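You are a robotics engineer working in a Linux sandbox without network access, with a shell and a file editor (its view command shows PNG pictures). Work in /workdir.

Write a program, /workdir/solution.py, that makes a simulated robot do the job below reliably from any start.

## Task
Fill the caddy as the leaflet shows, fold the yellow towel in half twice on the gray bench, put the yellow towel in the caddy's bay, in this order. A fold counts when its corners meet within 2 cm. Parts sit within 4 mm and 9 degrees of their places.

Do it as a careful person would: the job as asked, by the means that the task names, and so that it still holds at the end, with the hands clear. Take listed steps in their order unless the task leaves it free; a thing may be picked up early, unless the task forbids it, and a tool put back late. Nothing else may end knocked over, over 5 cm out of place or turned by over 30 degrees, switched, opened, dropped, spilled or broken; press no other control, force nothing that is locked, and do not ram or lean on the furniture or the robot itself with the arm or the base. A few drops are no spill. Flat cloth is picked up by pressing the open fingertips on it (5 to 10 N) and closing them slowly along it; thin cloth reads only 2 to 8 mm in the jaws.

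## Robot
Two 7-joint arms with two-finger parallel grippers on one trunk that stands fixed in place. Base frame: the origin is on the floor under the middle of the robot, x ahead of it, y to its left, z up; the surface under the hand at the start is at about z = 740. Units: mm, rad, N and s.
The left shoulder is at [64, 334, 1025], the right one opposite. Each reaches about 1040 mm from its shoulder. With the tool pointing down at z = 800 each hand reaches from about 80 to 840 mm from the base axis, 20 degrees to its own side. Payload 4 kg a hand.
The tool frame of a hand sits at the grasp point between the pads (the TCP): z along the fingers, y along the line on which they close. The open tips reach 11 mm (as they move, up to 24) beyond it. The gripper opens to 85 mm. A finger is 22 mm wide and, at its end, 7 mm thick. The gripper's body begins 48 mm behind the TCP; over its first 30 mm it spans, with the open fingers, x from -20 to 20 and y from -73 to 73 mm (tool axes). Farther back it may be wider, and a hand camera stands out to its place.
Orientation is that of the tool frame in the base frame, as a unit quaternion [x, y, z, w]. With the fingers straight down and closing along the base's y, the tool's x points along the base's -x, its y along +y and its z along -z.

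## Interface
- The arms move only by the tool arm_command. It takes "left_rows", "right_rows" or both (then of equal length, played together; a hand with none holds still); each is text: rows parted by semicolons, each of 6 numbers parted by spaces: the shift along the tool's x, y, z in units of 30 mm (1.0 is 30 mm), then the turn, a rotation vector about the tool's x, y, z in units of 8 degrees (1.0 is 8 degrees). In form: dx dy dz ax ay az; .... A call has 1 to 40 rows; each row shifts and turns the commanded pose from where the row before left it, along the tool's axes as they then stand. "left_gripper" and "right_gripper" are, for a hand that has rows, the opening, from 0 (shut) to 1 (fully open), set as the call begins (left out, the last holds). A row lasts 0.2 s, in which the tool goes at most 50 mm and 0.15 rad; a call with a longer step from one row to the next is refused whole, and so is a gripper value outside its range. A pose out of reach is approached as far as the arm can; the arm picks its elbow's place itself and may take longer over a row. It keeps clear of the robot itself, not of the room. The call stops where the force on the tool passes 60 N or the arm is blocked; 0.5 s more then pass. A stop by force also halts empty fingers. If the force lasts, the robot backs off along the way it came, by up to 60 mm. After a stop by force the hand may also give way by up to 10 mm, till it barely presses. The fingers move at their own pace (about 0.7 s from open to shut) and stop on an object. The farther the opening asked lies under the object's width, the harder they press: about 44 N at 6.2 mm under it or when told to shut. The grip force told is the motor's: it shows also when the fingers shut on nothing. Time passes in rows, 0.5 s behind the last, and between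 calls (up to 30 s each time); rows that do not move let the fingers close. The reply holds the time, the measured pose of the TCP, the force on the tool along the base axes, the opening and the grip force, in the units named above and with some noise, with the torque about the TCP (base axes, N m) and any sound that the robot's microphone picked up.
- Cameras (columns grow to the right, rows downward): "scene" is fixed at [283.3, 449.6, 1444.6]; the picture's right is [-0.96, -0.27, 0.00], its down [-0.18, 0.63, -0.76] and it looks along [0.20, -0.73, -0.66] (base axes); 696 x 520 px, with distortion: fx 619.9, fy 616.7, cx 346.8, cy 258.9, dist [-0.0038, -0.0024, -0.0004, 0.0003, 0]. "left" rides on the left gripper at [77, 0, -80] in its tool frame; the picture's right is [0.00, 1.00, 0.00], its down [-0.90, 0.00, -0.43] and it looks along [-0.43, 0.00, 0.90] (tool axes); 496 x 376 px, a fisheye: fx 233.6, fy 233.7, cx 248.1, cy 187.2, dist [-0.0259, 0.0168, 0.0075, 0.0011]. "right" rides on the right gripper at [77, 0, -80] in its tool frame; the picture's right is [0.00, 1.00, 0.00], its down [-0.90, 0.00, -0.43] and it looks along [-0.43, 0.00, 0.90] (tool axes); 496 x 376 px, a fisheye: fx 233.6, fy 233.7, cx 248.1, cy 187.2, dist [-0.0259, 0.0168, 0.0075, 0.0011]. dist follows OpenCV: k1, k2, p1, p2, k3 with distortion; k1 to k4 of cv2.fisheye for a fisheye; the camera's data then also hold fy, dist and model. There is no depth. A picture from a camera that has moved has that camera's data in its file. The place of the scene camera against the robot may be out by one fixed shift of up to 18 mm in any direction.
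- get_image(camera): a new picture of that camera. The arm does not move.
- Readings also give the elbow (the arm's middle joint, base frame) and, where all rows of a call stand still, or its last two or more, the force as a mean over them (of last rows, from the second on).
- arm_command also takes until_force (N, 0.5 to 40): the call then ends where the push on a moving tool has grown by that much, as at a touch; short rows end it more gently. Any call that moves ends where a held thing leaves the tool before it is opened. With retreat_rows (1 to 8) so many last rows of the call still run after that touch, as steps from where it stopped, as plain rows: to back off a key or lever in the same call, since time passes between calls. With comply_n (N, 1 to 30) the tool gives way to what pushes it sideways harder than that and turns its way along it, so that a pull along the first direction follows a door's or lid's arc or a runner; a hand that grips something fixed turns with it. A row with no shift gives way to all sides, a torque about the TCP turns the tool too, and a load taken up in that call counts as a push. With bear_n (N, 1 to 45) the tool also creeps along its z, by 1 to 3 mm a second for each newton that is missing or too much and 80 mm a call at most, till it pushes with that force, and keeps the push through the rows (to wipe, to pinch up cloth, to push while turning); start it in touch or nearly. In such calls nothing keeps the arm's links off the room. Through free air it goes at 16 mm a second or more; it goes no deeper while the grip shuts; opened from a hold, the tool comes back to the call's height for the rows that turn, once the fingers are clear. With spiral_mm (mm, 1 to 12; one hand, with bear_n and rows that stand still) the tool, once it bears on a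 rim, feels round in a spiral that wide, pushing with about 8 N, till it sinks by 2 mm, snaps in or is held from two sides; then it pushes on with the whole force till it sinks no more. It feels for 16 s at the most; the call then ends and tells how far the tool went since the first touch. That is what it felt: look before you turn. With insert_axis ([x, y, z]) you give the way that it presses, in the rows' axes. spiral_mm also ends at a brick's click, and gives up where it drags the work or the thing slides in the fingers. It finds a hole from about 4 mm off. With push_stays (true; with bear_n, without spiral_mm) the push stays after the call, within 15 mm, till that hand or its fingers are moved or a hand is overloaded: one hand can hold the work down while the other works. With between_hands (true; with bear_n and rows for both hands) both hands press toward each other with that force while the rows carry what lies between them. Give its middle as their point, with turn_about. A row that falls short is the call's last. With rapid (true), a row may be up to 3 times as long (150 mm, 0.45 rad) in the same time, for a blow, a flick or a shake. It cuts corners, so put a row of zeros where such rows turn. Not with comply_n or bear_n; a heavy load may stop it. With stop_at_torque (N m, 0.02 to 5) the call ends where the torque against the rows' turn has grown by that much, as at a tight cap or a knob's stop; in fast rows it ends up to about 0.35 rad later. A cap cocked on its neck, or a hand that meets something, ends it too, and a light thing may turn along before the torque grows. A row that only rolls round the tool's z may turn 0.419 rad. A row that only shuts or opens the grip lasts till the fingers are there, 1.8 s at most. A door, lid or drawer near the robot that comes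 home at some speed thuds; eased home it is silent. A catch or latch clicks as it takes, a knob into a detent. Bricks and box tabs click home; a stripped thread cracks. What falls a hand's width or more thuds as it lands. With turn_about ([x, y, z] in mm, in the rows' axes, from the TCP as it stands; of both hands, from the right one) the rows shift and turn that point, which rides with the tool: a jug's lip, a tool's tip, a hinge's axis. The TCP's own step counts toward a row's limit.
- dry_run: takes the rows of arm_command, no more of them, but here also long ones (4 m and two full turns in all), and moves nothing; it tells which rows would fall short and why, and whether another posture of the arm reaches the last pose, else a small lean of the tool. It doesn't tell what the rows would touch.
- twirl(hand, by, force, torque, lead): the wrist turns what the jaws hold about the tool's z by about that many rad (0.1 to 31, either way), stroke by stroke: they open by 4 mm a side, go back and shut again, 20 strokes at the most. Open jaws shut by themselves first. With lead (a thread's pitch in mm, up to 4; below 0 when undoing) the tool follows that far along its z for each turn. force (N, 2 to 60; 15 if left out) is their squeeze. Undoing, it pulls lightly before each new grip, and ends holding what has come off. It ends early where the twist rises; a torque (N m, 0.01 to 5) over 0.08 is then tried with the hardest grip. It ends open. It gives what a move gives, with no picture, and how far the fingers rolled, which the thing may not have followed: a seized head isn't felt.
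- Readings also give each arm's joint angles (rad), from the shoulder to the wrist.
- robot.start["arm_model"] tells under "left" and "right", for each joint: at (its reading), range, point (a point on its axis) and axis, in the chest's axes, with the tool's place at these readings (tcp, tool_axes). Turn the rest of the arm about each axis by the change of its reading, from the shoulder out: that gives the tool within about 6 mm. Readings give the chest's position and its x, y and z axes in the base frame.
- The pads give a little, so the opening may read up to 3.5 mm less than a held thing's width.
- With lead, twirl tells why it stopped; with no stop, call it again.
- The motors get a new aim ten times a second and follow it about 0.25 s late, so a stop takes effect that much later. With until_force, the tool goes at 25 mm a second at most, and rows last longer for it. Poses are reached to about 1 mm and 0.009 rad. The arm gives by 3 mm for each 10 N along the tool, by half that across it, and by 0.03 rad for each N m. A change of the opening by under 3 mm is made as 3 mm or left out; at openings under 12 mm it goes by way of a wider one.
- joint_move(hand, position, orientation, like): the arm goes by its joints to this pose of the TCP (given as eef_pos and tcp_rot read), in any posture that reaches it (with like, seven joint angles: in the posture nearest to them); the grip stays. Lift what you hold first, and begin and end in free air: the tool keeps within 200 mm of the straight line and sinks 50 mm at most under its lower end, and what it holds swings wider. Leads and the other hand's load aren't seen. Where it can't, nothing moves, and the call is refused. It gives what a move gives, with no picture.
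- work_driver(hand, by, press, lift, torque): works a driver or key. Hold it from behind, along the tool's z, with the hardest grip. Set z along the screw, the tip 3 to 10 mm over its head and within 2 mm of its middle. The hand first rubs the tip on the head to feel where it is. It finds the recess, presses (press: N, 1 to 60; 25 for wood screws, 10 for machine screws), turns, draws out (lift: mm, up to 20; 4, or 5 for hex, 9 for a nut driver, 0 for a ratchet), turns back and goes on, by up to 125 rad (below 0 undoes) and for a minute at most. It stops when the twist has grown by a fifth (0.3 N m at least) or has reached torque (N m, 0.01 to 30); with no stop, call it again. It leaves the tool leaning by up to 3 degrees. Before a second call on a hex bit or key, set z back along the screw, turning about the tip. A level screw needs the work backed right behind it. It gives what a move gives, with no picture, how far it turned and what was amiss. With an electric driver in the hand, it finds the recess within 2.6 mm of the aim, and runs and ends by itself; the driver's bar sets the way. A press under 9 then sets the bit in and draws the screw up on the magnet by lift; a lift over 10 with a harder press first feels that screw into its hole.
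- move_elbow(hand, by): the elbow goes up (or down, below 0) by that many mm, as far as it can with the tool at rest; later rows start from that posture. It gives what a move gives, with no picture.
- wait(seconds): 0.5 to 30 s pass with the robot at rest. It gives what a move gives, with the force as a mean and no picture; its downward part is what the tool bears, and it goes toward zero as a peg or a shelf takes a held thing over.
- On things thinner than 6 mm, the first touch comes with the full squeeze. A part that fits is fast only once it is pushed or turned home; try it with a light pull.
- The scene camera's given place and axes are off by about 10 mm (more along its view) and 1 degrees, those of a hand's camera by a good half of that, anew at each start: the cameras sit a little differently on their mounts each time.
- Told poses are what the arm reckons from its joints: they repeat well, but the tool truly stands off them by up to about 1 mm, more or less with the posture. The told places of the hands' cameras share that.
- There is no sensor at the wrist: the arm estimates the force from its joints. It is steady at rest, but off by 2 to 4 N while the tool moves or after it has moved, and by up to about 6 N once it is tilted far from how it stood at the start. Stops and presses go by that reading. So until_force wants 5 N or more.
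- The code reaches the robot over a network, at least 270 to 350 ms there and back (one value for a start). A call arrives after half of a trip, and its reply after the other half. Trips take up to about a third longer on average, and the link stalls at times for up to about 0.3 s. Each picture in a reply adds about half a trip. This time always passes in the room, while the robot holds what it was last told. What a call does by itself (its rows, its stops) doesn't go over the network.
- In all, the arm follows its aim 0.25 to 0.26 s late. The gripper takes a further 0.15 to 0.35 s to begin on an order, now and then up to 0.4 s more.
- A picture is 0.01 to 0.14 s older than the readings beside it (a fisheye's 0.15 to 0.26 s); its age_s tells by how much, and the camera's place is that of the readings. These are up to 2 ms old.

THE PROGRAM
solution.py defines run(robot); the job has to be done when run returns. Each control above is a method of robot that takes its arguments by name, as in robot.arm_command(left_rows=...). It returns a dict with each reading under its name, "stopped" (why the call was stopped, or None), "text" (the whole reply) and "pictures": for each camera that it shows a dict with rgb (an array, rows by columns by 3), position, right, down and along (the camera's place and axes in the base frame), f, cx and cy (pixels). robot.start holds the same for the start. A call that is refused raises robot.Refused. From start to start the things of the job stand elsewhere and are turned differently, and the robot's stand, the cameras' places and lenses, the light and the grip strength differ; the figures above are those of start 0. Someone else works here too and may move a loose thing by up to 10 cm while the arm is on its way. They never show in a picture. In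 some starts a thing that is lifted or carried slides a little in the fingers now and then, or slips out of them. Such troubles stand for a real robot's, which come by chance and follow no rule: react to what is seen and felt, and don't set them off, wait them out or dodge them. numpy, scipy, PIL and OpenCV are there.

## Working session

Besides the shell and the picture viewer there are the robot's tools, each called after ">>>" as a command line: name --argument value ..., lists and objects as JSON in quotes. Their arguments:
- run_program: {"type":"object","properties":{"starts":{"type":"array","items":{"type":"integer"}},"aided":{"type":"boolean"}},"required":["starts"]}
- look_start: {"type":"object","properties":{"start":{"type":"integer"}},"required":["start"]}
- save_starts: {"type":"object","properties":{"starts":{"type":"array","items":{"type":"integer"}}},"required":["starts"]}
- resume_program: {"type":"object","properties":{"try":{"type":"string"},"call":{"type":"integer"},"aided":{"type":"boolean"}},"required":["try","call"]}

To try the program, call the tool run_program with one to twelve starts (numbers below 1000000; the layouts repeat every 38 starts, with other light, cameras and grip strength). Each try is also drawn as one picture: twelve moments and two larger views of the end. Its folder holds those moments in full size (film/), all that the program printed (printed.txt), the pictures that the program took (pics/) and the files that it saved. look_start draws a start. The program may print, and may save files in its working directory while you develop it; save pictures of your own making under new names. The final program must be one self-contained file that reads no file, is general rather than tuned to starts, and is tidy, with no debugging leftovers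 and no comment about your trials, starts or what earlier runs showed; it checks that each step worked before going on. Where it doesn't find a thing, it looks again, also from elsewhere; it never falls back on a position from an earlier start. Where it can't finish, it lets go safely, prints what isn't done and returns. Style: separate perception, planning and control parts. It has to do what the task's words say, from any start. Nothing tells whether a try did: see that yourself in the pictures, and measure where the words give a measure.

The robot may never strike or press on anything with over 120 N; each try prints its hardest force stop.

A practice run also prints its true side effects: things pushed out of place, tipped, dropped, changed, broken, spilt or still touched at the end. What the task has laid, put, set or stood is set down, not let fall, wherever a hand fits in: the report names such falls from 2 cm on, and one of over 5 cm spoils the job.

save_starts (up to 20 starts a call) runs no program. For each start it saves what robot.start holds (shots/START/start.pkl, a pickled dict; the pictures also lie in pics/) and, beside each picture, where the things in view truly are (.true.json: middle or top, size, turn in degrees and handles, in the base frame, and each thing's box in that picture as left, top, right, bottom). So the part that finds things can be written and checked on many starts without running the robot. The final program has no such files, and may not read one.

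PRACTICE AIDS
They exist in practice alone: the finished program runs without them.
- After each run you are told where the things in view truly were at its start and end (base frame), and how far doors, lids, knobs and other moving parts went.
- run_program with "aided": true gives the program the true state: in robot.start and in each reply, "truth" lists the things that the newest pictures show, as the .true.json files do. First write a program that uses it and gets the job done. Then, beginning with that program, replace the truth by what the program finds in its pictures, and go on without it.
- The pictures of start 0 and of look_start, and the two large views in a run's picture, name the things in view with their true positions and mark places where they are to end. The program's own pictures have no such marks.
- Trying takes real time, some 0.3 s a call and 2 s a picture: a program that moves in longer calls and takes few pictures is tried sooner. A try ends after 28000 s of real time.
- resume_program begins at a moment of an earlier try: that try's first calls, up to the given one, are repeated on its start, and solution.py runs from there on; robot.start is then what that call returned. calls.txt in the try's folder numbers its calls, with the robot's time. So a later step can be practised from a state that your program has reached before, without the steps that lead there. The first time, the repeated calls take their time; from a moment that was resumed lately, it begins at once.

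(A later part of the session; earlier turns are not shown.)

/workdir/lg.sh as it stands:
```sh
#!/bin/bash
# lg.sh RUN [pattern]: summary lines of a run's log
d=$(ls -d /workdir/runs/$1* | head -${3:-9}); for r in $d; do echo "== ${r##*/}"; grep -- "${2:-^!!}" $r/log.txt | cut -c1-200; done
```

>>> run_program --starts '[59,41,48,51]' --aided true

```text
start 59: the program ran to its end; ended at 498 s after 206 calls; force stops 0; side effects: none; picture: runs/056_start59/film.png
truly, at the start (base frame, mm): green caddy middle [605.0, -115.0, 755.0], turned -77.0 degrees; bamboo rib middle [693.0, -430.0, 776.0], turned -90.0 degrees; blue rib middle [736.0, -430.0, 776.0], turned -90.0 degrees; red rib middle [650.0, -430.0, 776.0], turned -90.0 degrees; slip jar middle [862.0, -429.0, 765.0], turned 119.0 degrees; texture roller middle [502.0, -296.0, 773.0], turned -137.0 degrees; round stamp middle [661.0, -352.0, 775.0], turned 56.0 degrees; square stamp middle [520.0, -491.0, 775.0], turned -45.0 degrees; slip brush middle [460.0, -390.0, 819.0], turned -90.0 degrees; yellow towel middle [662.0, 122.0, 759.0], its own corners [[611.0, 113.0, 741.0], [595.0, 196.0, 766.0], [720.0, 105.0, 741.0], [671.0, 22.0, 741.0]], 22% lying open; gray bench top [785.0, -120.0, 740.0], turned -90.0 degrees; caddy's bay top [659.0, -102.0, 746.0], turned -77.0 degrees; drying board middle [595.0, -430.0, 754.0], turned -90.0 degrees
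truly, at the end (base frame, mm): green caddy middle [605.0, -115.0, 755.0], turned -77.0 degrees; bamboo rib middle [693.0, -430.0, 776.0], turned -90.0 degrees; blue rib middle [736.0, -430.0, 776.0], turned -90.0 degrees; red rib middle [650.0, -430.0, 776.0], turned -90.0 degrees; slip jar middle [862.0, -429.0, 765.0], turned 119.0 degrees; texture roller middle [502.0, -296.0, 773.0], turned -137.0 degrees; round stamp middle [661.0, -352.0, 775.0], turned 56.0 degrees; square stamp middle [520.0, -491.0, 775.0], turned -45.0 degrees; slip brush middle [460.0, -390.0, 819.0], turned -90.0 degrees; yellow towel middle [628.0, 259.0, 749.0], its own corners [[703.0, 94.0, 753.0], [642.0, 355.0, 759.0], [591.0, 411.0, 753.0], [442.0, 210.0, 741.0]], 57% lying open; gray bench top [785.0, -120.0, 740.0], turned -90.0 degrees; caddy's bay top [659.0, -102.0, 746.0], turned -77.0 degrees
towel: the hands did not get it to its place: out of reach
FAILED

start 41: the program ran to its end; ended at 530 s after 205 calls; force stops 0; side effects: none; picture: runs/056_start41/film.png
truly, at the start (base frame, mm): green caddy middle [558.0, -109.0, 755.0], turned -107.0 degrees; bamboo rib middle [646.0, -423.0, 776.0], turned -89.0 degrees; blue rib middle [689.0, -423.0, 776.0], turned -89.0 degrees; red rib middle [603.0, -424.0, 776.0], turned -89.0 degrees; slip jar middle [354.0, -372.0, 765.0], turned 65.0 degrees; texture roller middle [427.0, -311.0, 773.0], turned 65.0 degrees; round stamp middle [635.0, -574.0, 766.0], turned -101.0 degrees; square stamp middle [462.0, -435.0, 775.0], turned -8.0 degrees; slip brush middle [412.0, -386.0, 819.0], turned -89.0 degrees; yellow towel middle [668.0, 41.0, 759.0], its own corners [[628.0, 36.0, 741.0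], [579.0, 106.0, 757.0], [722.0, 20.0, 760.0], [740.0, -54.0, 771.0]], 26% lying open; gray bench top [735.0, -120.0, 740.0], turned -90.0 degrees; caddy's bay top [611.0, -125.0, 746.0], turned -107.0 degrees; drying board middle [548.0, -424.0, 754.0], turned -89.0 degrees
truly, at the end (base frame, mm): green caddy middle [558.0, -109.0, 755.0], turned -107.0 degrees; bamboo rib middle [646.0, -423.0, 776.0], turned -89.0 degrees; blue rib middle [689.0, -423.0, 776.0], turned -89.0 degrees; red rib middle [603.0, -424.0, 776.0], turned -89.0 degrees; slip jar middle [354.0, -372.0, 765.0], turned 65.0 degrees; texture roller middle [427.0, -311.0, 773.0], turned 65.0 degrees; round stamp middle [635.0, -574.0, 766.0], turned -101.0 degrees; square stamp middle [462.0, -435.0, 775.0], turned -8.0 degrees; slip brush middle [412.0, -386.0, 819.0], turned -89.0 degrees; yellow towel middle [544.0, 245.0, 745.0], its own corners [[665.0, 372.0, 741.0], [659.0, 96.0, 741.0], [356.0, 147.0, 746.0], [508.0, 298.0, 741.0]], 74% lying open; gray bench top [735.0, -120.0, 740.0], turned -90.0 degrees; caddy's bay top [611.0, -125.0, 746.0], turned -107.0 degrees
towel: the hands did not get it to its place: out of reach
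FAILED

start 48: the program ran to its end; ended at 498 s after 223 calls; force stops 1, the hardest at 60 N; side effects: none; picture: runs/056_start48/film.png
truly, at the start (base frame, mm): green caddy middle [598.0, -179.0, 755.0], turned -90.0 degrees; bamboo rib middle [707.0, -460.0, 776.0], turned -87.0 degrees; blue rib middle [750.0, -458.0, 776.0], turned -87.0 degrees; red rib middle [664.0, -462.0, 776.0], turned -87.0 degrees; slip jar middle [664.0, -537.0, 774.0], turned 100.0 degrees; texture roller middle [820.0, -611.0, 773.0], turned 91.0 degrees; round stamp middle [452.0, -606.0, 766.0], turned -83.0 degrees; square stamp middle [543.0, -453.0, 775.0], turned -13.0 degrees; slip brush middle [472.0, -431.0, 819.0], turned -87.0 degrees; yellow towel middle [616.0, -7.0, 759.0], its own corners [[577.0, -4.0, 741.0], [530.0, 60.0, 760.0], [678.0, -10.0, 741.0], [668.0, -92.0, 790.0]], 22% lying open; gray bench top [785.0, -170.0, 740.0], turned -90.0 degrees; caddy's bay top [653.0, -178.0, 746.0], turned -90.0 degrees; drying board middle [609.0, -465.0, 754.0], turned -87.0 degrees
truly, at the end (base frame, mm): green caddy middle [598.0, -179.0, 755.0], turned -90.0 degrees; bamboo rib middle [707.0, -460.0, 776.0], turned -87.0 degrees; blue rib middle [750.0, -458.0, 776.0], turned -87.0 degrees; red rib middle [664.0, -462.0, 776.0], turned -87.0 degrees; slip jar middle [664.0, -537.0, 774.0], turned 100.0 degrees; texture roller middle [820.0, -611.0, 773.0], turned 91.0 degrees; round stamp middle [452.0, -606.0, 766.0], turned -83.0 degrees; square stamp middle [543.0, -453.0, 775.0], turned -13.0 degrees; slip brush middle [472.0, -431.0, 819.0], turned -87.0 degrees; yellow towel middle [506.0, 128.0, 750.0], its own corners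 [[684.0, 118.0, 741.0], [537.0, 222.0, 767.0], [364.0, 176.0, 684.0], [515.0, 157.0, 741.0]], 37% lying open; gray bench top [785.0, -170.0, 740.0], turned -90.0 degrees; caddy's bay top [653.0, -178.0, 746.0], turned -90.0 degrees; drying board middle [609.0, -465.0, 754.0], turned -87.0 degrees
towel: its lowest corner could not be caught
towel: its lowest corner could not be caught
towel: its lowest corner could not be caught
towel: the hands did not get it to its place: stopped in row 8 (left hand): the force on the tool passed its limit at 60 N (the readings are from after the stop); the commanded pose is now the measured one
FAILED

start 51: the program ran to its end; ended at 533 s after 222 calls; force stops 0; side effects: none; picture: runs/056_start51/film.png
truly, at the start (base frame, mm): green caddy middle [468.0, -143.0, 755.0], turned -96.0 degrees; bamboo rib middle [507.0, -459.0, 776.0], turned -87.0 degrees; blue rib middle [550.0, -457.0, 776.0], turned -87.0 degrees; red rib middle [464.0, -461.0, 776.0], turned -87.0 degrees; slip jar middle [387.0, -637.0, 765.0], turned -160.0 degrees; texture roller middle [451.0, -534.0, 782.0], turned 81.0 degrees; round stamp middle [347.0, -484.0, 775.0], turned 49.0 degrees; square stamp middle [298.0, -587.0, 766.0], turned 34.0 degrees; slip brush middle [272.0, -431.0, 819.0], turned -87.0 degrees; yellow towel middle [404.0, 46.0, 763.0], its own corners [[374.0, 41.0, 741.0], [319.0, 97.0, 764.0], [468.0, 55.0, 741.0], [474.0, -35.0, 743.0]], 23% lying open; gray bench top [585.0, -170.0, 740.0], turned -90.0 degrees; caddy's bay top [523.0, -148.0, 746.0], turned -96.0 degrees; throwing kit leaflet middle [783.0, -175.0, 873.0], turned -83.0 degrees; drying board middle [409.0, -464.0, 754.0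], turned -87.0 degrees
truly, at the end (base frame, mm): green caddy middle [468.0, -143.0, 755.0], turned -96.0 degrees; bamboo rib middle [507.0, -459.0, 776.0], turned -87.0 degrees; blue rib middle [550.0, -457.0, 776.0], turned -87.0 degrees; red rib middle [464.0, -461.0, 776.0], turned -87.0 degrees; slip jar middle [387.0, -637.0, 765.0], turned -160.0 degrees; texture roller middle [451.0, -534.0, 782.0], turned 81.0 degrees; round stamp middle [347.0, -484.0, 775.0], turned 49.0 degrees; square stamp middle [298.0, -587.0, 766.0], turned 34.0 degrees; slip brush middle [272.0, -431.0, 819.0], turned -87.0 degrees; yellow towel middle [422.0, 154.0, 756.0], its own corners [[396.0, 214.0, 741.0], [406.0, 147.0, 741.0], [415.0, 249.0, 741.0], [559.0, 173.0, 741.0]], 29% lying open; gray bench top [585.0, -170.0, 740.0], turned -90.0 degrees; caddy's bay top [523.0, -148.0, 746.0], turned -96.0 degrees; drying board middle [409.0, -464.0, 754.0], turned -87.0 degrees; throwing kit leaflet middle [783.0, -175.0, 873.0], turned -83.0 degrees
towel: the hands did not get it to its place: out of reach
towel: its lowest corner could not be caught
FAILED
```

```bash
cd /workdir; ./lg.sh 056
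```

```text
== 056_start41
!!   look#20 area 0.26 cut 0 flaws [207,137] C [[286,-48,1],[237,22,17],[380,-64,20],[398,-138,31]]
!! STEP fetch #20 t46.9
!!   look#22 area 0.24 cut 0 flaws [200,146] C [[286,-48,1],[237,22,17],[380,-64,20],[398,-138,31]]
!!   pinch r w4.1 at[267,4] corner 15
!!   look#33 area 0.32 cut 0 flaws [242,39] C [[273,142,7],[373,16,12],[204,173,22],[95,157,2]]
!! STEP open_out #33 t78.8
!!   pinch r w3.3 at[102,117] corner 39
!!   tip [-44,-65,-291] true [-42,-46,-313]
!!   caught l w1.9 L306 corner1 [7,0,24] z [1223,1097,1157,1359]
!!   tip [-7,-44,-312] true [-7,-43,-335]
!!   caught r w1.5 L313 corner3 [22,0,10] z [1187,1388,1196,1062]
!!   look#70 area 0.50 cut 49 flaws [266,58] C [[127,185,2],[290,394,13],[113,209,1],[320,-3,4]]
!!   MISS#75 op28 r w0.0 lean7
!!   pinch r w3.0 at[134,214] corner 10
!!   look#87 area 0.46 cut 0 flaws [271,23] C [[330,5,2],[366,279,4],[326,10,18],[48,37,4]]
!! STEP lay_anew #87 t216.8
!!   pinch l w1.9 at[65,71] corner 22 r w2.2 at[324,46] corner 21
!!   panel#101 f0 m0.92 [523,236] 0 L [273.6 271.8] W [290.7 288.6] stray [3,3,4,4] blunt [3,5,1,3] C [[-134,143,3],[-138,-145,3],[108,-146,5],[103,144,13]] [237,246,288,290]
!! STEP fold_sheet #101 t264.6
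!!   pinch l w2.2 at[204,284] corner 68 r w3.0 at[203,21] corner 74
!!     pinched#109 w2.2/3.0 [[-137,146,3],[-140,-147,3],[72,-147,3],[67,143,11]]
!!     hang#110 w2.2/3.0 [[-30,146,44],[-7,-142,39],[-3,-146,37],[-2,143,39]]
!!   panel#117 f1 m0.60 [538,209] 28 L [292.8 293.9] W [154.8 156.1] stray [4,3,3,3] blunt [5,6,1,4] C [[146,73,5],[-143,77,5],[-148,73,2],[147,74,2]] [4,7]
!! STEP fold_strip #117 t307.6
!!   smoothed#127 [42.2] 290 [[51,183,3],[-185,48,3],[-192,33,2],[54,186,0]]
!!   pinch l w2.2 at[174,169] corner 133 r w3.3 at[230,69] corner 190
!!     pinched#133 w2.2/3.3 [[129,84,5],[-132,81,4],[-145,72,4],[132,85,2]]
!! towel: the hands did not get it to its place: out of reach
!!   look#145 area 0.32 cut 0 flaws [186,43] C [[217,174,1],[183,222,2],[-39,159,-24],[-41,149,-14]]
!! STEP open_out #145 t383.5
!!   pinch r w2.2 at[18,103] corner 70
!!   tip [-29,-45,-270] true [-42,-36,-291]
!!   caught l w1.5 L279 corner0 [20,-1,1] z [1106,1137,1444,1309]
!!   tip [8,-79,-291] true [25,-101,-288]
!!   caught r w1.9 L298 corner2 [34,-18,-4] z [1380,1180,1072,1167]
!!   tip [15,62,-285] true [21,80,-307]
!!   caught l w1.5 L289 corner0 [25,0,-8] z [1088,1171,1357,1228]
!!   look#192 area 0.55 cut 128 flaws [16,281] C [[290,399,45],[96,220,8],[285,-19,22],[138,179,8]]
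!!   pinch r w1.1 at[116,226] corner 7
!!   look#205 area 0.72 cut 0 flaws [102,35] C [[323,288,1],[317,12,1],[14,63,6],[166,214,1]]
!! FAILED 
== 056_start48
!!   look#20 area 0.23 cut 0 flaws [185,183] C [[183,23,1],[136,87,20],[284,17,1],[274,-65,50]]
!! STEP fetch #20 t45.1
!!   look#22 area 0.21 cut 0 flaws [191,180] C [[183,23,1],[136,87,20],[284,17,1],[274,-65,50]]
!!   pinch r w4.1 at[161,66] corner 12
!!   look#33 area 0.39 cut 0 flaws [238,32] C [[285,138,3],[359,40,29],[282,260,3],[96,143,1]]
!! STEP open_out #33 t76.2
!!   pinch r w2.9 at[104,117] corner 51
!!   tip [47,-39,-325] true [54,-11,-339]
!!   caught l w2.0 L333 corner1 [17,0,-6] z [1233,1057,1155,1425]
!!   tip [73,60,-356] true [-4,-47,-350]
!!   tip [17,87,-356] true [-41,-35,-357]
!!   tip [74,59,-356] true [-2,-46,-356]
!! towel: its lowest corner could not be caught
!!   look#95 area 0.31 cut 0 flaws [200,74] C [[184,207,1],[296,128,6],[165,228,1],[46,105,1]]
!! STEP open_out #95 t213.5
!!   pinch r w2.3 at[35,106] corner 3
!!   tip [35,-26,-291] true [33,-22,-310]
!!   caught l w1.7 L298 corner1 [13,-1,16] z [1261,1091,1164,1352]
!!   tip [-12,107,-355] true [-61,3,-363]
!!   tip [-32,104,-355] true [-45,29,-365]
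!!   tip [-14,103,-355] true [-60,-10,-361]
!! towel: its lowest corner could not be caught
!! STEP fetch #149 t327.1
!!   look#152 area 0.23 cut 0 flaws [227,130] C [[206,138,1],[266,166,18],[149,105,1],[79,200,2]]
!!   pinch r w1.7 at[46,213] corner 25
!!   look#165 area 0.25 cut 0 flaws [233,95] C [[170,182,43],[130,91,2],[146,177,1],[324,134,19]]
!! STEP open_out #165 t368.8
!!   pinch r w3.5 at[121,123] corner 34
!!   tip [-21,101,-264] true [51,48,-269]
!!   tip [-27,97,-265] true [26,65,-271]
!!   tip [-6,80,-262] true [67,26,-270]
!! towel: its lowest corner could not be caught
!!   look#211 area 0.33 cut 0 flaws [147,96] C [[321,163,1],[240,112,26],[70,204,3],[116,116,1]]
!! STEP open_out #211 t465.6
!!   pinch l w1.2 at[82,183] corner 4
!! towel: the hands did not get it to its place: stopped in row 8 (left hand): the force on the tool passed its limit at 60 N (the readings are from after the stop); the commanded pose is now the meas
!! FAILED 
== 056_start51
!!   look#20 area 0.22 cut 0 flaws [192,175] C [[94,18,1],[39,74,24],[188,32,1],[194,-58,3]]
!! STEP fetch #20 t45.7
!!   look#22 area 0.21 cut 0 flaws [191,189] C [[94,18,1],[39,74,24],[188,32,1],[194,-58,3]]
!!   pinch r w9.9 at[58,62] corner 27
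!!   look#36 area 0.30 cut 0 flaws [208,27] C [[184,197,1],[355,58,16],[164,159,1],[123,179,1]]
!! STEP open_out #36 t79.7
!!   pinch r w2.7 at[86,89] corner 91
!!   tip [-2,77,-268] true [-10,76,-288]
!!   caught l w2.4 L274 corner1 [21,2,8] z [1306,1108,1116,1295]
!!   tip [5,-26,-324] true [9,-27,-344]
!!   caught r w2.0 L325 corner3 [14,0,33] z [1173,1375,1169,1056]
!!   look#73 area 0.47 cut 60 flaws [288,31] C [[118,208,5],[290,410,29],[105,224,6],[298,4,7]]
!!   pinch r w1.7 at[126,226] corner 16
!!   look#86 area 0.81 cut 0 flaws [65,14] C [[307,6,3],[328,266,47],[59,246,3],[1,80,1]]
!! STEP lay_anew #86 t206.3
!!   pinch l w2.4 at[23,113] corner 31 r w2.4 at[304,44] corner 20
!!   panel#102 f0 m1.32 [471,194] -3 L [244.8 260.3] W [313.  309.6] stray [2,3,5,5] blunt [2,4,3,1] C [[108,-158,8],[-127,-155,1],[-124,157,1],[76,154,3]] [200,236,312,313]
!! STEP fold_sheet #102 t259.6
!!   pinch l w2.4 at[220,312] corner 42 r w2.4 at[203,28] corner 74
!!     pinched#113 w2.4/2.4 [[72,-158,8],[-134,-155,1],[-127,158,1],[42,153,3]]
!!     hang#114 w2.4/2.4 [[9,-155,31],[-9,-153,36],[-6,160,42],[14,155,36]]
!!   panel#121 f1 m0.56 [479,145] 27 L [315.1 313.8] W [147.5 144.9] stray [4,3,3,4] blunt [6,5,2,1] C [[-160,69,2],[-157,71,2],[157,73,2],[157,70,1]] [3,3]
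!! STEP fold_strip #121 t305.3
!!   pinch l w4.1 at[179,162] corner 141 r w3.7 at[230,70] corner 192
!!     pinched#132 w4.1/3.7 [[-146,74,2],[-144,76,3],[136,86,2],[136,85,1]]
!! towel: the hands did not get it to its place: out of reach
!!   panel#144 f2 m3.32 [472,141] -24 L [149.5  98.8] W [156.9 140.6] stray [12,4,12,11] blunt [21,1,2,1] C [[-50,74,2],[-65,70,1],[-23,73,2],[-37,69,1]] [41]
!! STEP open_out #144 t369.0
!!   pinch r w2.0 at[130,88] corner 112
!!   tip [-13,-6,-315] true [-9,15,-339]
!!   caught l w2.4 L317 corner2 [8,0,4] z [1238,1303,1072,1059]
!!   tip [-5,-64,-240] true [39,16,-238]
!!   caught r w2.7 L244 corner1 [-8,-11,88] z [1204,1157,1388,1375]
!!   tip [-36,56,-238] true [-21,50,-260]
!!   caught l w2.0 L242 corner2 [-10,0,25] z [1310,1364,1167,1135]
!!   tip [35,93,-358] true [-28,-54,-360]
!!   tip [82,128,-356] true [3,-53,-372]
!!   tip [36,90,-358] true [-9,-48,-364]
!! towel: its lowest corner could not be caught
!! FAILED 
== 056_start59
!!   look#20 area 0.20 cut 0 flaws [180,222] C [[217,44,1],[201,127,26],[326,36,1],[277,-47,1]]
!! STEP open_out #20 t45.5
!!   pinch r w2.3 at[216,117] corner 28
!!   tip [46,19,-373] true [40,26,-387]
!!   caught l w1.6 L377 corner3 [18,0,-4] z [1151,1386,1119,1007]
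!!   tip [15,-48,-300] true [11,-49,-322]
!!   caught r w2.0 L303 corner1 [17,0,4] z [1168,1079,1198,1379]
!!   look#53 area 0.53 cut 81 flaws [107,30] C [[101,173,1],[314,-3,13],[137,222,3],[288,400,38]]
!!   pinch r w1.6 at[120,180] corner 15
!!   look#66 area 0.71 cut 0 flaws [98,16] C [[316,13,1],[32,89,1],[134,177,1],[309,303,6]]
!! STEP lay_anew #66 t159.2
!!   MISS#74 op42.0 l w2.3 lean0 r w0.0 lean13
!!   pinch l w2.3 at[57,120] corner 22 r w2.0 at[316,58] corner 32
!!   panel#88 f0 m1.79 [574,224] 3 L [273.3 263.1] W [293.7 291.6] stray [6,2,2,7] blunt [5,1,2,1] C [[83,-140,3],[116,151,1],[-134,147,1],[-135,-149,1]] [218,250,292,295]
!! STEP fold_sheet #88 t223.1
!!   pinch l w2.3 at[198,289] corner 79 r w2.3 at[212,23] corner 45
!!     pinched#96 w2.3/2.3 [[44,-138,3],[78,150,2],[-140,148,1],[-141,-150,1]]
!!     hang#97 w2.3/2.0 [[14,-146,40],[20,142,38],[-28,148,42],[-16,-147,40]]
!!   panel#104 f1 m0.52 [590,193] 29 L [293.8 292.2] W [157.4 157.3] stray [4,3,3,2] blunt [3,5,5,3] C [[-147,72,1],[146,76,1],[147,78,3],[-150,74,2]] [3,4]
!! STEP fold_strip #104 t265.4
!!   pinch l w4.4 at[175,168] corner 131 r w3.2 at[231,67] corner 191
!!     pinched#110 w4.4/3.2 [[-129,83,1],[133,85,1],[133,86,3],[-131,85,2]]
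!! towel: the hands did not get it to its place: out of reach
!!   panel#122 f2 m2.10 [585,187] 49 L [158.5 160.8] W [120.7 156.6] stray [14,13,3,10] blunt [2,21,1,4] C [[54,39,1],[61,32,1],[58,-9,1],[57,43,1]] [51]
!! STEP open_out #122 t313.2
!!   pinch r w4.8 at[115,107] corner 110
!!   tip [-11,73,-262] true [26,54,-273]
!!   tip [-25,81,-261] true [7,57,-274]
!!   caught l w2.9 L266 corner2 [11,0,10] z [1275,1119,1123,1275]
!!   tip [2,-55,-217] true [6,51,-194]
!!   caught r w2.9 L219 corner0 [-49,-42,98] z [1221,1380,1384,1204]
!!   tip [-51,55,-217] true [21,60,-221]
!!   caught l w1.6 L224 corner1 [5,33,29] z [1350,1173,1173,1340]
!!   tip [-17,-37,-318] true [-18,-37,-338]
!!   caught r w2.3 L319 corner3 [2,-6,-28] z [1164,1387,1187,1079]
!!   look#193 area 0.49 cut 58 flaws [87,24] C [[96,189,1],[264,349,2],[126,206,15],[334,14,13]]
!!   pinch r w2.0 at[116,194] corner 21
!!   look#206 area 0.57 cut 0 flaws [67,25] C [[309,25,13],[248,286,19],[197,342,13],[48,141,1]]
!! FAILED 
```

```bash
cd /workdir; grep -n "#10[4-9] \|#11[0-5] " runs/056_start59/log.txt | cut -c1-330; ls runs/056_start48/pics | head -50; grep -n "img\|tip" runs/056_start48/log.txt | sed -n 1,60p | cut -c1-80; cat tmp/mv.py
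```

```text
123:#104 img right
124:!!   panel#104 f1 m0.52 [590,193] 29 L [293.8 292.2] W [157.4 157.3] stray [4,3,3,2] blunt [3,5,5,3] C [[-147,72,1],[146,76,1],[147,78,3],[-150,74,2]] [3,4]
125:!! STEP fold_strip #104 t265.4
126:  #105 arm_c t271.1 r687 r[624.  127.7 862.2] F[-2.   0.8  0.4] w42.4/0 q[ 0.1  0.6 -0.2  1.3 -1.6] {'right_gripper': 0.49} 
127:  #106 arm_c t274.0 r690 l[565.  239.8 861.4] F[-1.1  0.  -1.3] w42.4/0 q[ 0.1  1.6 -0.1  0.9 -2.1] {'left_gripper': 0.49} 
128:  #107 arm_c t275.2 r691 l[564.8 239.5 815.1] F[-1.3 -2.5  0. ] w42.4/0 q[ 0.1  1.6 -0.2  0.8 -2.1] r[625.9 129.4 815.6] F[-1.9  0.5  1.2] w42.4/0 q[ 0.1  0.3 -0.2  1.5 -1.7] {'left_gripper': 0.49, 'right_gripper': 0.49} 
129:  #108 arm_c t278.2 r694 l[564.5 239.2 770.2] F[-1.2 -0.1 -0.9] w42.4/0 q[ 0.1  1.6 -0.2  0.7 -2.1] r[625.2 129.4 770.2] F[ 1.5 -1.   1.3] w42.4/0 q[ 0.1  0.4 -0.2  1.4 -1.7] {'until_force': 18} 
130:  #109 arm_c t280.2 r701 l[566.3 239.4 764.1] F[-4.1  1.4 16. ] w43.6/4 q[ 0.1  1.6 -0.2  0.7 -2.1] r[625.9 130.5 764.3] F[ 0.6 -2.9 13.3] w43.2/2 q[ 0.1  0.4 -0.2  1.4 -1.7] {'bear_n': 15} 
131:  #110 arm_c t283.2 r721 l[567.9 238.4 766.4] F[-0.8  1.1 15.4] w4.4/36 q[ 0.1  1.6 -0.2  0.7 -2.1] r[626.2 132.9 766.5] F[-1.6 -0.2 14.9] w3.2/37 q[ 0.1  0.4 -0.2  1.4 -1.7] {'bear_n': 15, 'left_gripper': 0.0, 'right_gripper': 0.0} 
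133:!!     pinched#110 w4.4/3.2 [[-129,83,1],[133,85,1],[133,86,3],[-131,85,2]]
134:  #111 arm_c t288.7 r762 l[354.4 237.3 928. ] F[ 0.  -2.4 -1.9] w4.0/37 q[ 0.   1.8 -0.1  1.3 -1.7] r[354.9 112.2 923.3] F[1.6 4.  1. ] w3.2/37 q[ 0.   1.2 -0.4  1.4 -2.2]  
136:  #112 arm_c t290.6 r774 r[356.5 109.9 922.6] F[-0.1  1.2  0.3] w60.8/0 q[ 0.   1.2 -0.4  1.4 -2.2] {'right_gripper': 0.71} 
137:  #113 arm_c t292.8 r781 r[ 372.2  103.9 1013.5] F[-0.1  1.6  1.3] w60.8/0 q[ 0.1  1.  -0.4  1.7 -2.3]  
138:  #114 arm_c t296.0 r791 r[ 493.4 -161.6 1065.4] F[1.8 0.1 1. ] w60.8/0 q[-0.1  1.3  0.   1.4 -0.7]  
139:  #115 arm_c t300.3 r820 l[653.2 200.  787.8] F[-0.5  0.4 -0.9] w4.0/37 q[-0.1  1.2  0.1  1.  -1.1]  
000_left.json
000_left.png
000_right.json
000_right.png
000_scene.json
000_scene.png
005_right.json
005_right.png
007_right.json
007_right.png
010_right.json
010_right.png
012_right.json
012_right.png
015_right.json
015_right.png
017_right.json
017_right.png
020_right.json
020_right.png
022_right.json
022_right.png
026_right.json
026_right.png
029_right.json
029_right.png
044_right.json
044_right.png
061_left.json
061_left.png
064_left.json
064_left.png
066_left.json
066_left.png
079_right.json
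079_right.png
081_right.json
081_right.png
083_right.json
083_right.png
091_right.json
091_right.png
093_right.json
093_right.png
095_right.json
095_right.png
102_right.json
102_right.png
105_right.json
105_right.png
3:#3 img right
5:#5 img right
7:#7 img right
9:#9 img right
11:#11 img right
13:#13 img right
15:#15 img right
17:#17 img right
21:#20 img right
25:#22 img right
38:#33 img right
53:#45 img left
55:#47 img left
57:#49 img left
58:!!   tip [47,-39,-325] true [54,-11,-339]
69:#59 img right
71:#61 img right
73:#63 img right
74:!!   tip [73,60,-356] true [-4,-47,-350]
80:#69 img right
82:#71 img right
84:#73 img right
85:!!   tip [17,87,-356] true [-41,-35,-357]
91:#79 img right
93:#81 img right
95:#83 img right
96:!!   tip [74,59,-356] true [-2,-46,-356]
109:#95 img right
121:#104 img left
123:#106 img left
125:#108 img left
126:!!   tip [35,-26,-291] true [33,-22,-310]
135:#116 img right
137:#118 img right
139:#120 img right
140:!!   tip [-12,107,-355] true [-61,3,-363]
146:#126 img right
148:#128 img right
150:#130 img right
151:!!   tip [-32,104,-355] true [-45,29,-365]
157:#136 img right
159:#138 img right
161:#140 img right
162:!!   tip [-14,103,-355] true [-60,-10,-361]
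176:#152 img right
191:#165 img right
205:#176 img left
207:#178 img left
209:#180 img left
210:!!   tip [-21,101,-264] true [51,48,-269]
216:#186 img left
218:#188 img left
220:#190 img left
221:!!   tip [-27,97,-265] true [26,65,-271]
227:#196 img left
229:#198 img left
231:#200 img left
232:!!   tip [-6,80,-262] true [67,26,-270]
244:#211 img right
import sys; sys.path.insert(0,'/workdir')
from dev import *
# mv.py cols scale run:slice ...
ims=[];L=[]
for a in sys.argv[3:]:
    run,ns=a.split(':',1); V=views(run)
    V=eval('V['+ns+']') if ':' in ns else [v for v in V if v.n in eval(ns+',')]
    ims+=[v.rgb for v in V]; L+=[f'{run[4:]} {v.side[0]}{v.n}' for v in V]
show(ims,int(sys.argv[1]),float(sys.argv[2]),L)
```

```bash
cd /workdir; python3 tmp/mv.py 3 1.0 056_start48:59,61,63,176,178,180; cp tmp/m.png tmp/m1.png; grep "img\|tip" runs/056_start51/log.txt | tail -14 | cut -c1-60; python3 tmp/mv.py 3 1.0 056_start51:-9:-3 056_start51:-20:-17
```

```text
#181 img left
!!   tip [-36,56,-238] true [-21,50,-260]
#189 img right
#191 img right
#193 img right
!!   tip [35,93,-358] true [-28,-54,-360]
#199 img right
#201 img right
#203 img right
!!   tip [82,128,-356] true [3,-53,-372]
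#209 img right
#211 img right
#213 img right
!!   tip [36,90,-358] true [-9,-48,-364]
```

View /workdir/tmp/m1.png

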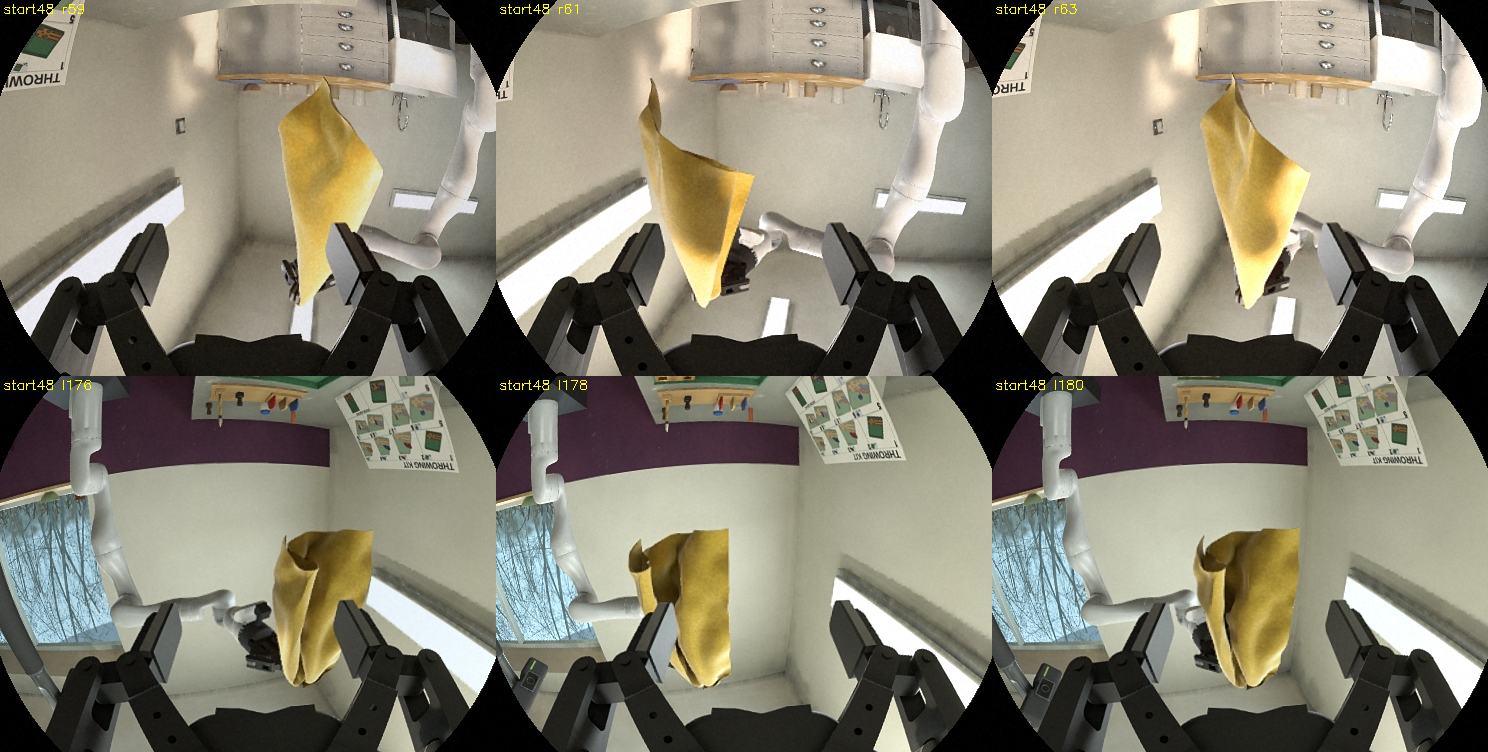

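View /workdir/tmp/m.png

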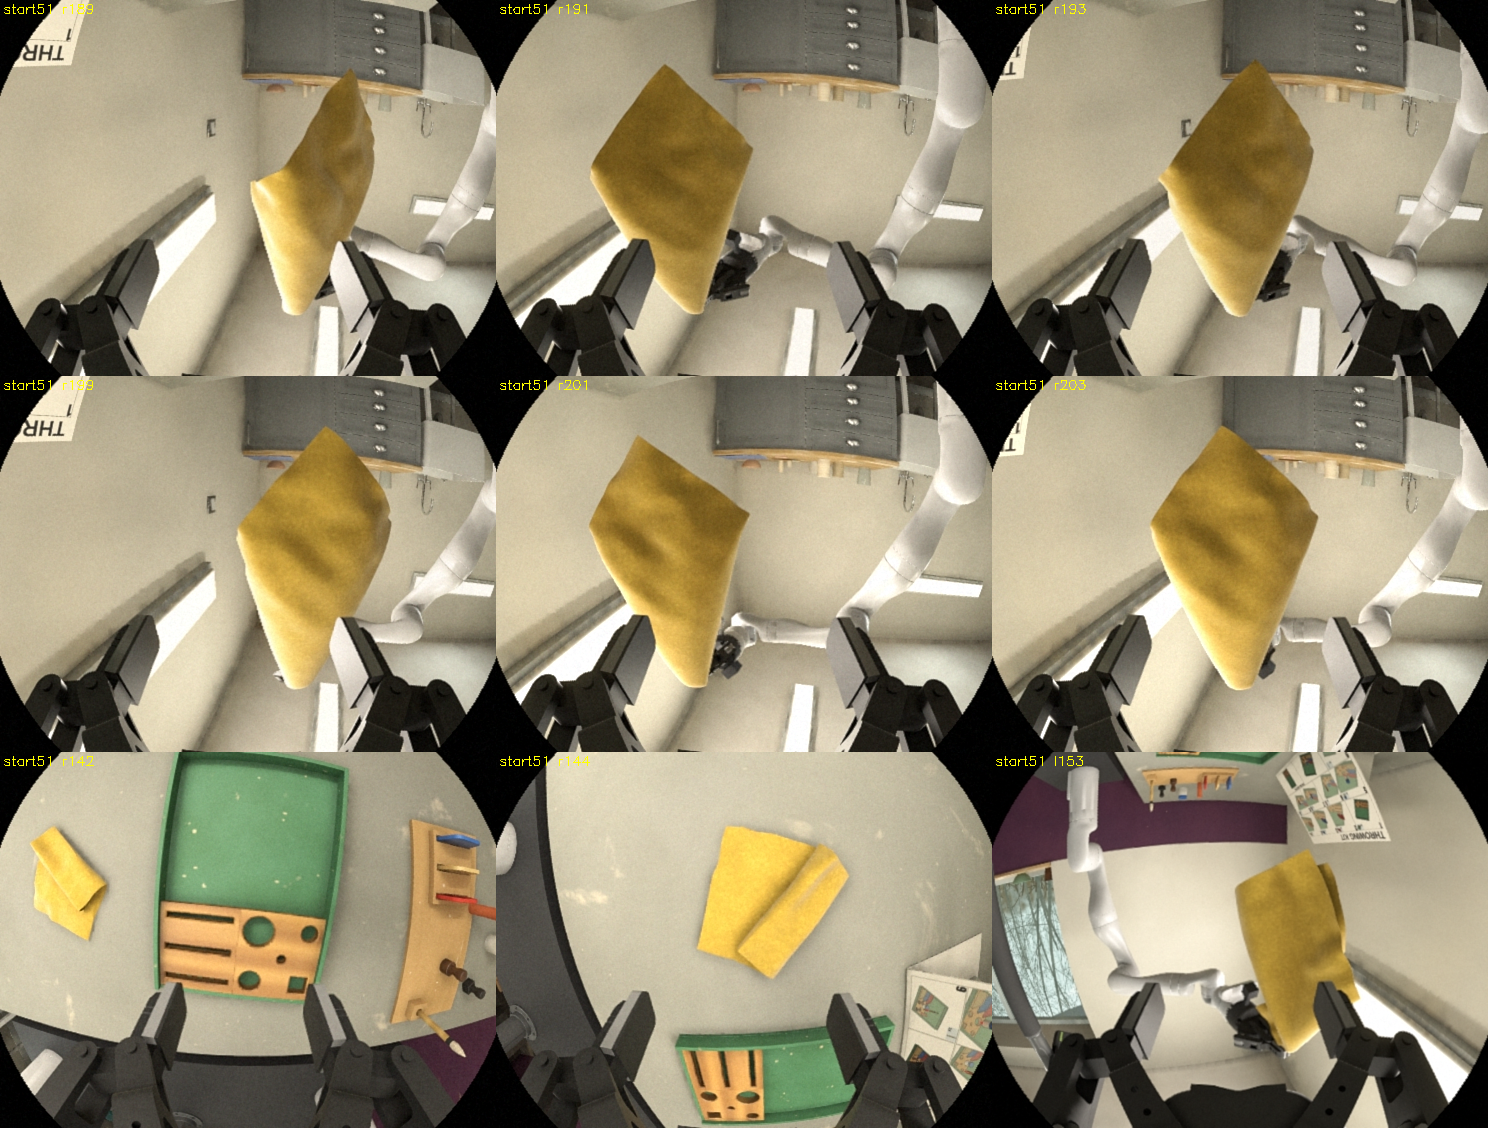

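```bash
cd /workdir; cat dev.py | head -70; ls -t tmp/*.py | head -30; grep -l hanging_tip tmp/*.py exp/*.py; sed -n 105,112p runs/056_start59/calls.txt | cut -c1-300; ls runs/056_start59
```

```text
import glob,pickle,json,sys,os
_src=''.join(open(f).read() for f in sorted(glob.glob('/workdir/src/[0-8]*.py')))
exec(compile(_src,'src','exec'))
np.set_printoptions(precision=1,suppress=True,linewidth=170)
def loadpic(path):
    d=json.load(open(path[:-4]+'.json')); d['rgb']=cv2.imread(path)[:,:,::-1].copy(); return d
def pics(run,cam=''):
    fs=sorted(glob.glob(f'/workdir/runs/{run}/pics/*{cam}.png'),key=lambda x:int(x.split('/')[-1].split('_')[0]))
    return [f for f in fs if not f.split('/')[-1].startswith('000')]
def views(run,cam='',mount=np.zeros(6)):
    out=[]
    rs=[r for r in recs(run) if cam in r['camera']]
    for f,r in zip(pics(run,cam)[-len(rs):],rs):
        h=r['camera']; g=r['reading']; v=View(loadpic(f),mount,Pose(g[h+'_eef_pos'],Rotation.from_quat(g[h+'_tcp_rot']).as_matrix()),g[h+'_width']); v.truth={t['name']:t for t in r['truth'] or []}; v.n=r['n']; v.side=h; out.append(v)
    return out
def u8(a): return np.clip(a,0,255).astype(np.uint8)
def recs(run): return pickle.load(open(f'/workdir/runs/{run}/rec.pkl','rb'))
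def truth0(i):
    T={}
    for c in ('scene','left','right'):
        for t in json.load(open(f'/workdir/shots/{i%38}/pics/000_{c}.true.json'))['things']: T[t['name']]=t
    return T
def plane(v,P,x0,x1,y0,y1,res,z=0):
    X,Y=np.meshgrid(np.arange(x1,x0,-res),np.arange(y1,y0,-res),indexing='ij')
    m=v.project(P.apply(np.stack([X,Y,0*X+z],-1))).astype(np.float32)
    return u8(cv2.remap(v.rgb,m[...,0],m[...,1],cv2.INTER_CUBIC))
def show(ims,cols,scale=1,labels=None,path='/workdir/tmp/m.png'):
    h=max(i.shape[0] for i in ims); w=max(i.shape[1] for i in ims); rows=-(-len(ims)//cols)
    M=np.zeros((rows*h,cols*w,3),np.uint8)
    for k,i in enumerate(ims):
        i=u8(i)
        if i.ndim==2: i=np.dstack([i]*3)
        M[k//cols*h:k//cols*h+i.shape[0],k%cols*w:k%cols*w+i.shape[1]]=i[:,:,::-1]
    M=cv2.resize(M,None,fx=scale,fy=scale,interpolation=cv2.INTER_AREA if scale<1 else cv2.INTER_CUBIC)
    for k,l in enumerate(labels or []): cv2.putText(M,str(l),(int(k%cols*w*scale)+3,int(k//cols*h*scale)+13),0,0.45,(0,255,255),1)
    cv2.imwrite(path,M)
def caddy_true(i):
    t=truth0(i)['green caddy']; return Pose([*t['centre'][:2],740],rot_z(t['yaw']+90))
def true_pose(part,t):
    R=rot_z(t['yaw']+90)
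    return Pose(np.array(t['centre'])-R@part.middle*[1,1,0]-[0,0,t['centre'][2]-t['foot_top_z'][0]],R)
def draw(v,part,pose,im,k=1,o=(0,0),col=(0,255,0)):
    for vert,c in part.pieces:
        h=cv2.convexHull(((v.project(pose.apply(vert))-o+0.5)*k-0.5).astype(np.float32)); cv2.polylines(im,[np.round(h*16).astype(np.int32)],True,col,1,cv2.LINE_AA,4)
def crop(v,part,pose,half=40,k=3,more=()):
    c=np.round(v.project(pose.apply(part.middle))).astype(int)-half
    im=cv2.warpAffine(u8(v.rgb),np.float32([[k,0,(0.5-c[0])*k-0.5],[0,k,(0.5-c[1])*k-0.5]]),(2*half*k,2*half*k),flags=cv2.INTER_CUBIC)
    draw(v,part,pose,im,k,c)
    for p in more: draw(v,part,p,im,k,c,(255,0,255))
    return im
PART={p.name:p for p in KIT}
def scene_of(st):
    M=pickle.load(open('/workdir/tmp/mounts.pkl','rb')); m,cp,cR=M[st]; C=Pose(cp,cR); vs=views(f'011_start{st}','right',m)[:4]
    be=find_bench(vs); L=find_leaflet(vs,C) or Pose([be[0]+570,be[2]+690,740])
    return Scene(be,C,find_board(vs,C),L),vs
import re
def mount_of(run):
    for l in open(f'/workdir/runs/{run}/log.txt'):
        if l.startswith('> mount'): return np.array(eval(l[8:]))
def events(run,pat):
    out=[];last=None
    for l in open(f'/workdir/runs/{run}/log.txt'):
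        m=re.match(r'#(\d+) img',l)
        if m: last=int(m.group(1))
        if re.search(pat,l): out.append((last,l.strip()))
    return out
def bench_true(i):
    T=truth0(i)
    if 'gray bench' not in T:
        return (345.,1125.,-860.,520.)
tmp/mock.py
tmp/e1.py
tmp/zf.py
tmp/half.py
tmp/tol.py
tmp/tr1.py
tmp/cmp.py
tmp/gl2.py
tmp/gl.py
tmp/zc.py
tmp/ol.py
tmp/gl3.py
tmp/pl.py
tmp/b1.py
tmp/r9.py
tmp/a.py
tmp/hull.py
tmp/trace.py
tmp/grip.py
tmp/hem.py
tmp/mv.py
tmp/top.py
tmp/names.py
tmp/a2.py
tmp/a3.py
tmp/a1.py
tmp/cs.py
tmp/zoom.py
tmp/t20.py
tmp/v3.py
tmp/hull.py
tmp/mock.py
exp/_th.py
105 271.1 s arm_command
106 274.0 s arm_command
107 275.2 s arm_command
108 278.2 s arm_command
109 280.2 s arm_command
110 283.2 s arm_command
111 288.7 s arm_command
112 290.6 s arm_command
calls.txt
film
film.png
log.txt
pics
printed.txt
rec.pkl
scene.pkl
solution.py
trace.pkl
```

```bash
cd /workdir; cat src/20_view.py
```

```text
# ============================================================================
# Perception: pictures
# ============================================================================

# Mean and spread of log(red / green), log(blue / green) and log(brightness), against the bench's.
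COLOURS = {
    "bench": ((0.0, 0.0, -0.06), (0.03, 0.035, 0.17)),
    "wood": ((0.18, -0.28, 0.0), (0.05, 0.06, 0.28)),
    "shaded wood": ((0.28, -0.45, -0.7), (0.08, 0.08, 0.3)),
    "green": ((-0.36, -0.19, -0.35), (0.09, 0.07, 0.4)),
    "yellow": ((0.16, -0.68, -0.15), (0.08, 0.17, 0.35)),
    "red": ((0.93, -0.16, -0.55), (0.17, 0.08, 0.32)),
    "orange": ((0.54, -0.33, -0.37), (0.09, 0.07, 0.27)),
    "blue": ((-0.3, 0.42, -0.33), (0.13, 0.1, 0.33)),
    "bamboo": ((0.17, -0.35, -0.15), (0.065, 0.07, 0.35)),
    "brown": ((0.26, -0.17, -0.8), (0.065, 0.09, 0.33)),
    "black": ((0.07, -0.04, -0.95), (0.055, 0.075, 0.36)),
    "white": ((0.02, -0.01, 0.15), (0.04, 0.045, 0.2)),
}
BACKDROP = ("bench", "wood", "green", "yellow")
WOODS = ("wood", "shaded wood")
DARKS = ("black", "brown", "shaded wood")  # these tint one another
DISTINCT = ("bench", "green", "yellow", "red", "orange", "blue", "brown", "black")


class View:
    """A picture of a hand's fisheye camera, with the camera's place corrected by `mount`."""

    def __init__(self, picture, mount, tool, opening):
        self.rgb = np.asarray(picture["rgb"], np.float32)
        self.focal = vec(picture["f"], picture["fy"])
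        self.centre = vec(picture["cx"], picture["cy"])
        self.dist = np.array(picture["dist"], float)
        axes = np.array([picture["right"], picture["down"], picture["along"]], float).T
        self.told = Pose(picture["position"], Rotation.from_matrix(axes).as_matrix())
        self.tool, self.opening = tool, opening
        self._fits, self._tone, self._slopes = {}, None, None
        self.set_mount(mount)

    def set_mount(self, mount):
        self.camera = self.told @ Pose(mount[:3], rot_vector(np.radians(mount[3:])))
        self._margin = 3 if mount.any() else 41
        self._clear = self._ground = None

    def _stretch(self, angle):
        square, k = angle * angle, self.dist
        return 1 + square * (k[0] + square * (k[1] + square * (k[2] + square * k[3])))

    def project(self, points):
        local = self.camera.local(points)
        off_axis = np.hypot(local[..., 0], local[..., 1]) + 1e-9
        angle = np.minimum(np.arctan2(off_axis, local[..., 2]), 1.5)
        return local[..., :2] * (angle * self._stretch(angle) / off_axis)[..., None] * self.focal + self.centre

    def rays(self, pixels):
        flat = (np.asarray(pixels, float) - self.centre) / self.focal
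        radius = angle = np.linalg.norm(flat, axis=-1, keepdims=True) + 1e-9
        for _ in range(6):
            angle = radius / self._stretch(angle)
        return np.concatenate([flat * np.sin(angle) / radius, np.cos(angle)], axis=-1) @ self.camera.R.T

    def on_level(self, pixels, z):
        rays = self.rays(pixels)
        return self.camera.p + rays * (z - self.camera.p[2]) / np.minimum(rays[..., 2:], -0.05)

    def cover(self, shapes, grow=1):
        """Mask of the picture that convex shapes (each a set of points) take up."""
        mask = np.zeros(self.rgb.shape[:2], np.uint8)
        for points in shapes:
            if len(points) == 8 and np.ptp(points, axis=0).max() > 100:
                points = np.linspace(points[:, None], points[None], 7).reshape(-1, 3)
            fill_hull(mask, self.project(points), 1)
        return cv2.dilate(mask, np.ones((grow, grow), np.uint8)) > 0

    @property
    def clear(self):
        """1 where the picture shows the room, 0 on the hand and outside the lens."""
        if self._clear is None:
            rows, columns = np.indices(self.rgb.shape[:2])
            lens = np.hypot(columns - self.centre[0], rows - self.centre[1]) < 1.04 * self.focal[0]
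            hand = self.cover([self.tool.apply(box_corners(*box)) for box in hand_boxes(self.opening)[:9]],
                              self._margin)
            self._clear = (lens & ~hand).astype(np.float32)
        return self._clear

    @property
    def ground(self):
        """For each pixel, where its ray meets the bench's level."""
        if self._ground is None:
            self._ground = self.on_level(np.dstack(np.indices(self.rgb.shape[:2])[::-1]), BENCH_Z)
        return self._ground

    @property
    def tone(self):
        """The picture in the terms of COLOURS."""
        if self._tone is None:
            red, green, blue = cv2.split(cv2.GaussianBlur(self.rgb, (0, 0), 0.7) + 6)
            light = (red + green + blue) / 3
            tone = np.log(cv2.merge([red / green, blue / green, light]))
            gray = (self.clear > 0) & (light > 80) & (np.maximum(red, green) < 255)
            usual = vec(0.07, -0.13, np.log(170))
            for spread in (0.2, 0.08, 0.05):
                gray &= np.abs(tone[..., :2] - usual[:2]).max(axis=-1) < spread
                if gray.sum() > 200:
                    usual = np.median(tone[gray], axis=0)
            self._tone = tone - usual.astype(np.float32)
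        return self._tone

    @property
    def slopes(self):
        """The picture's gradients along its columns and rows."""
        if self._slopes is None:
            self._slopes = np.gradient(cv2.GaussianBlur(self.rgb, (0, 0), 0.9), axis=(1, 0))
        return self._slopes

    def fit(self, colour):
        """Log likelihood of each pixel under one colour."""
        if colour not in self._fits:
            mean, spread = (np.array(values, np.float32) for values in COLOURS[colour])
            miss = (((self.tone - mean) / spread) ** 2).sum(axis=-1)
            self._fits[colour] = -4.5 * np.log1p(miss / 6) - np.log(spread).sum()
        return self._fits[colour]

    def evidence(self, colour, rivals):
        """From -1 to 1 for each pixel: does it show this colour rather than a rival? 0 where unseen."""
        best = np.max([self.fit(rival) - 1.5 * ({colour, rival} <= set(DARKS)) for rival in rivals if rival != colour],
                      axis=0)
        return np.tanh((self.fit(colour) - np.maximum(best, -1.0)) / 3) * self.clear

    def sample(self, image, points):
        return sample(image, self.project(points))


def sample(image, pixels):
    """Values of an image at pixels (n, m, 2); 0 outside of it."""
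    return cv2.remap(image, np.asarray(pixels, np.float32), None, cv2.INTER_LINEAR)


def fill_hull(image, pixels, value):
    hull = cv2.convexHull(np.asarray(pixels, np.float32))
    cv2.fillConvexPoly(image, np.round(hull * 16).astype(np.int32), value, shift=4)


def disc(radius):
    size = 2 * int(radius) + 1
    return cv2.getStructuringElement(cv2.MORPH_ELLIPSE, (size, size))


class Grid:
    """A level raster in some frame; rows run along its x, columns along its y."""

    def __init__(self, x0, x1, y0, y1, step, frame=None):
        self.step, self.origin = step, vec(x0, y0)
        self.frame = frame or Pose(np.zeros(3))
        self.x, self.y = np.meshgrid(np.arange(x0, x1, step), np.arange(y0, y1, step), indexing="ij")

    def points(self, z):
        return self.frame.apply(np.dstack([self.x, self.y, np.full(self.x.shape, z - self.frame.p[2])]))

    def place(self, row, column, z=BENCH_Z):
        return at_height(self.frame.apply(np.r_[self.origin + self.step * vec(row, column), 0]), z)

    def inside(self, x0, x1, y0, y1):
        return (self.x >= x0) & (self.x <= x1) & (self.y >= y0) & (self.y <= y1)

    def blend(self, views, images, z):
        """The mean of one image for each view, laid on the level z, over the views that see each cell."""
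        points, total, weight = self.points(z), 0.0, 1e-3
        for view, image in zip(views, images):
            pixels = view.project(points)
            steep = np.clip(unit(view.camera.p - points)[..., 2], 0, 1) ** 3
            total = total + steep * sample(np.float32(image * view.clear), pixels)
            weight = weight + steep * sample(view.clear, pixels)
        return (total / weight).astype(np.float32)

    def evidence(self, views, colour, z):
        return self.blend(views, [view.evidence(colour, BACKDROP) for view in views], z)
```

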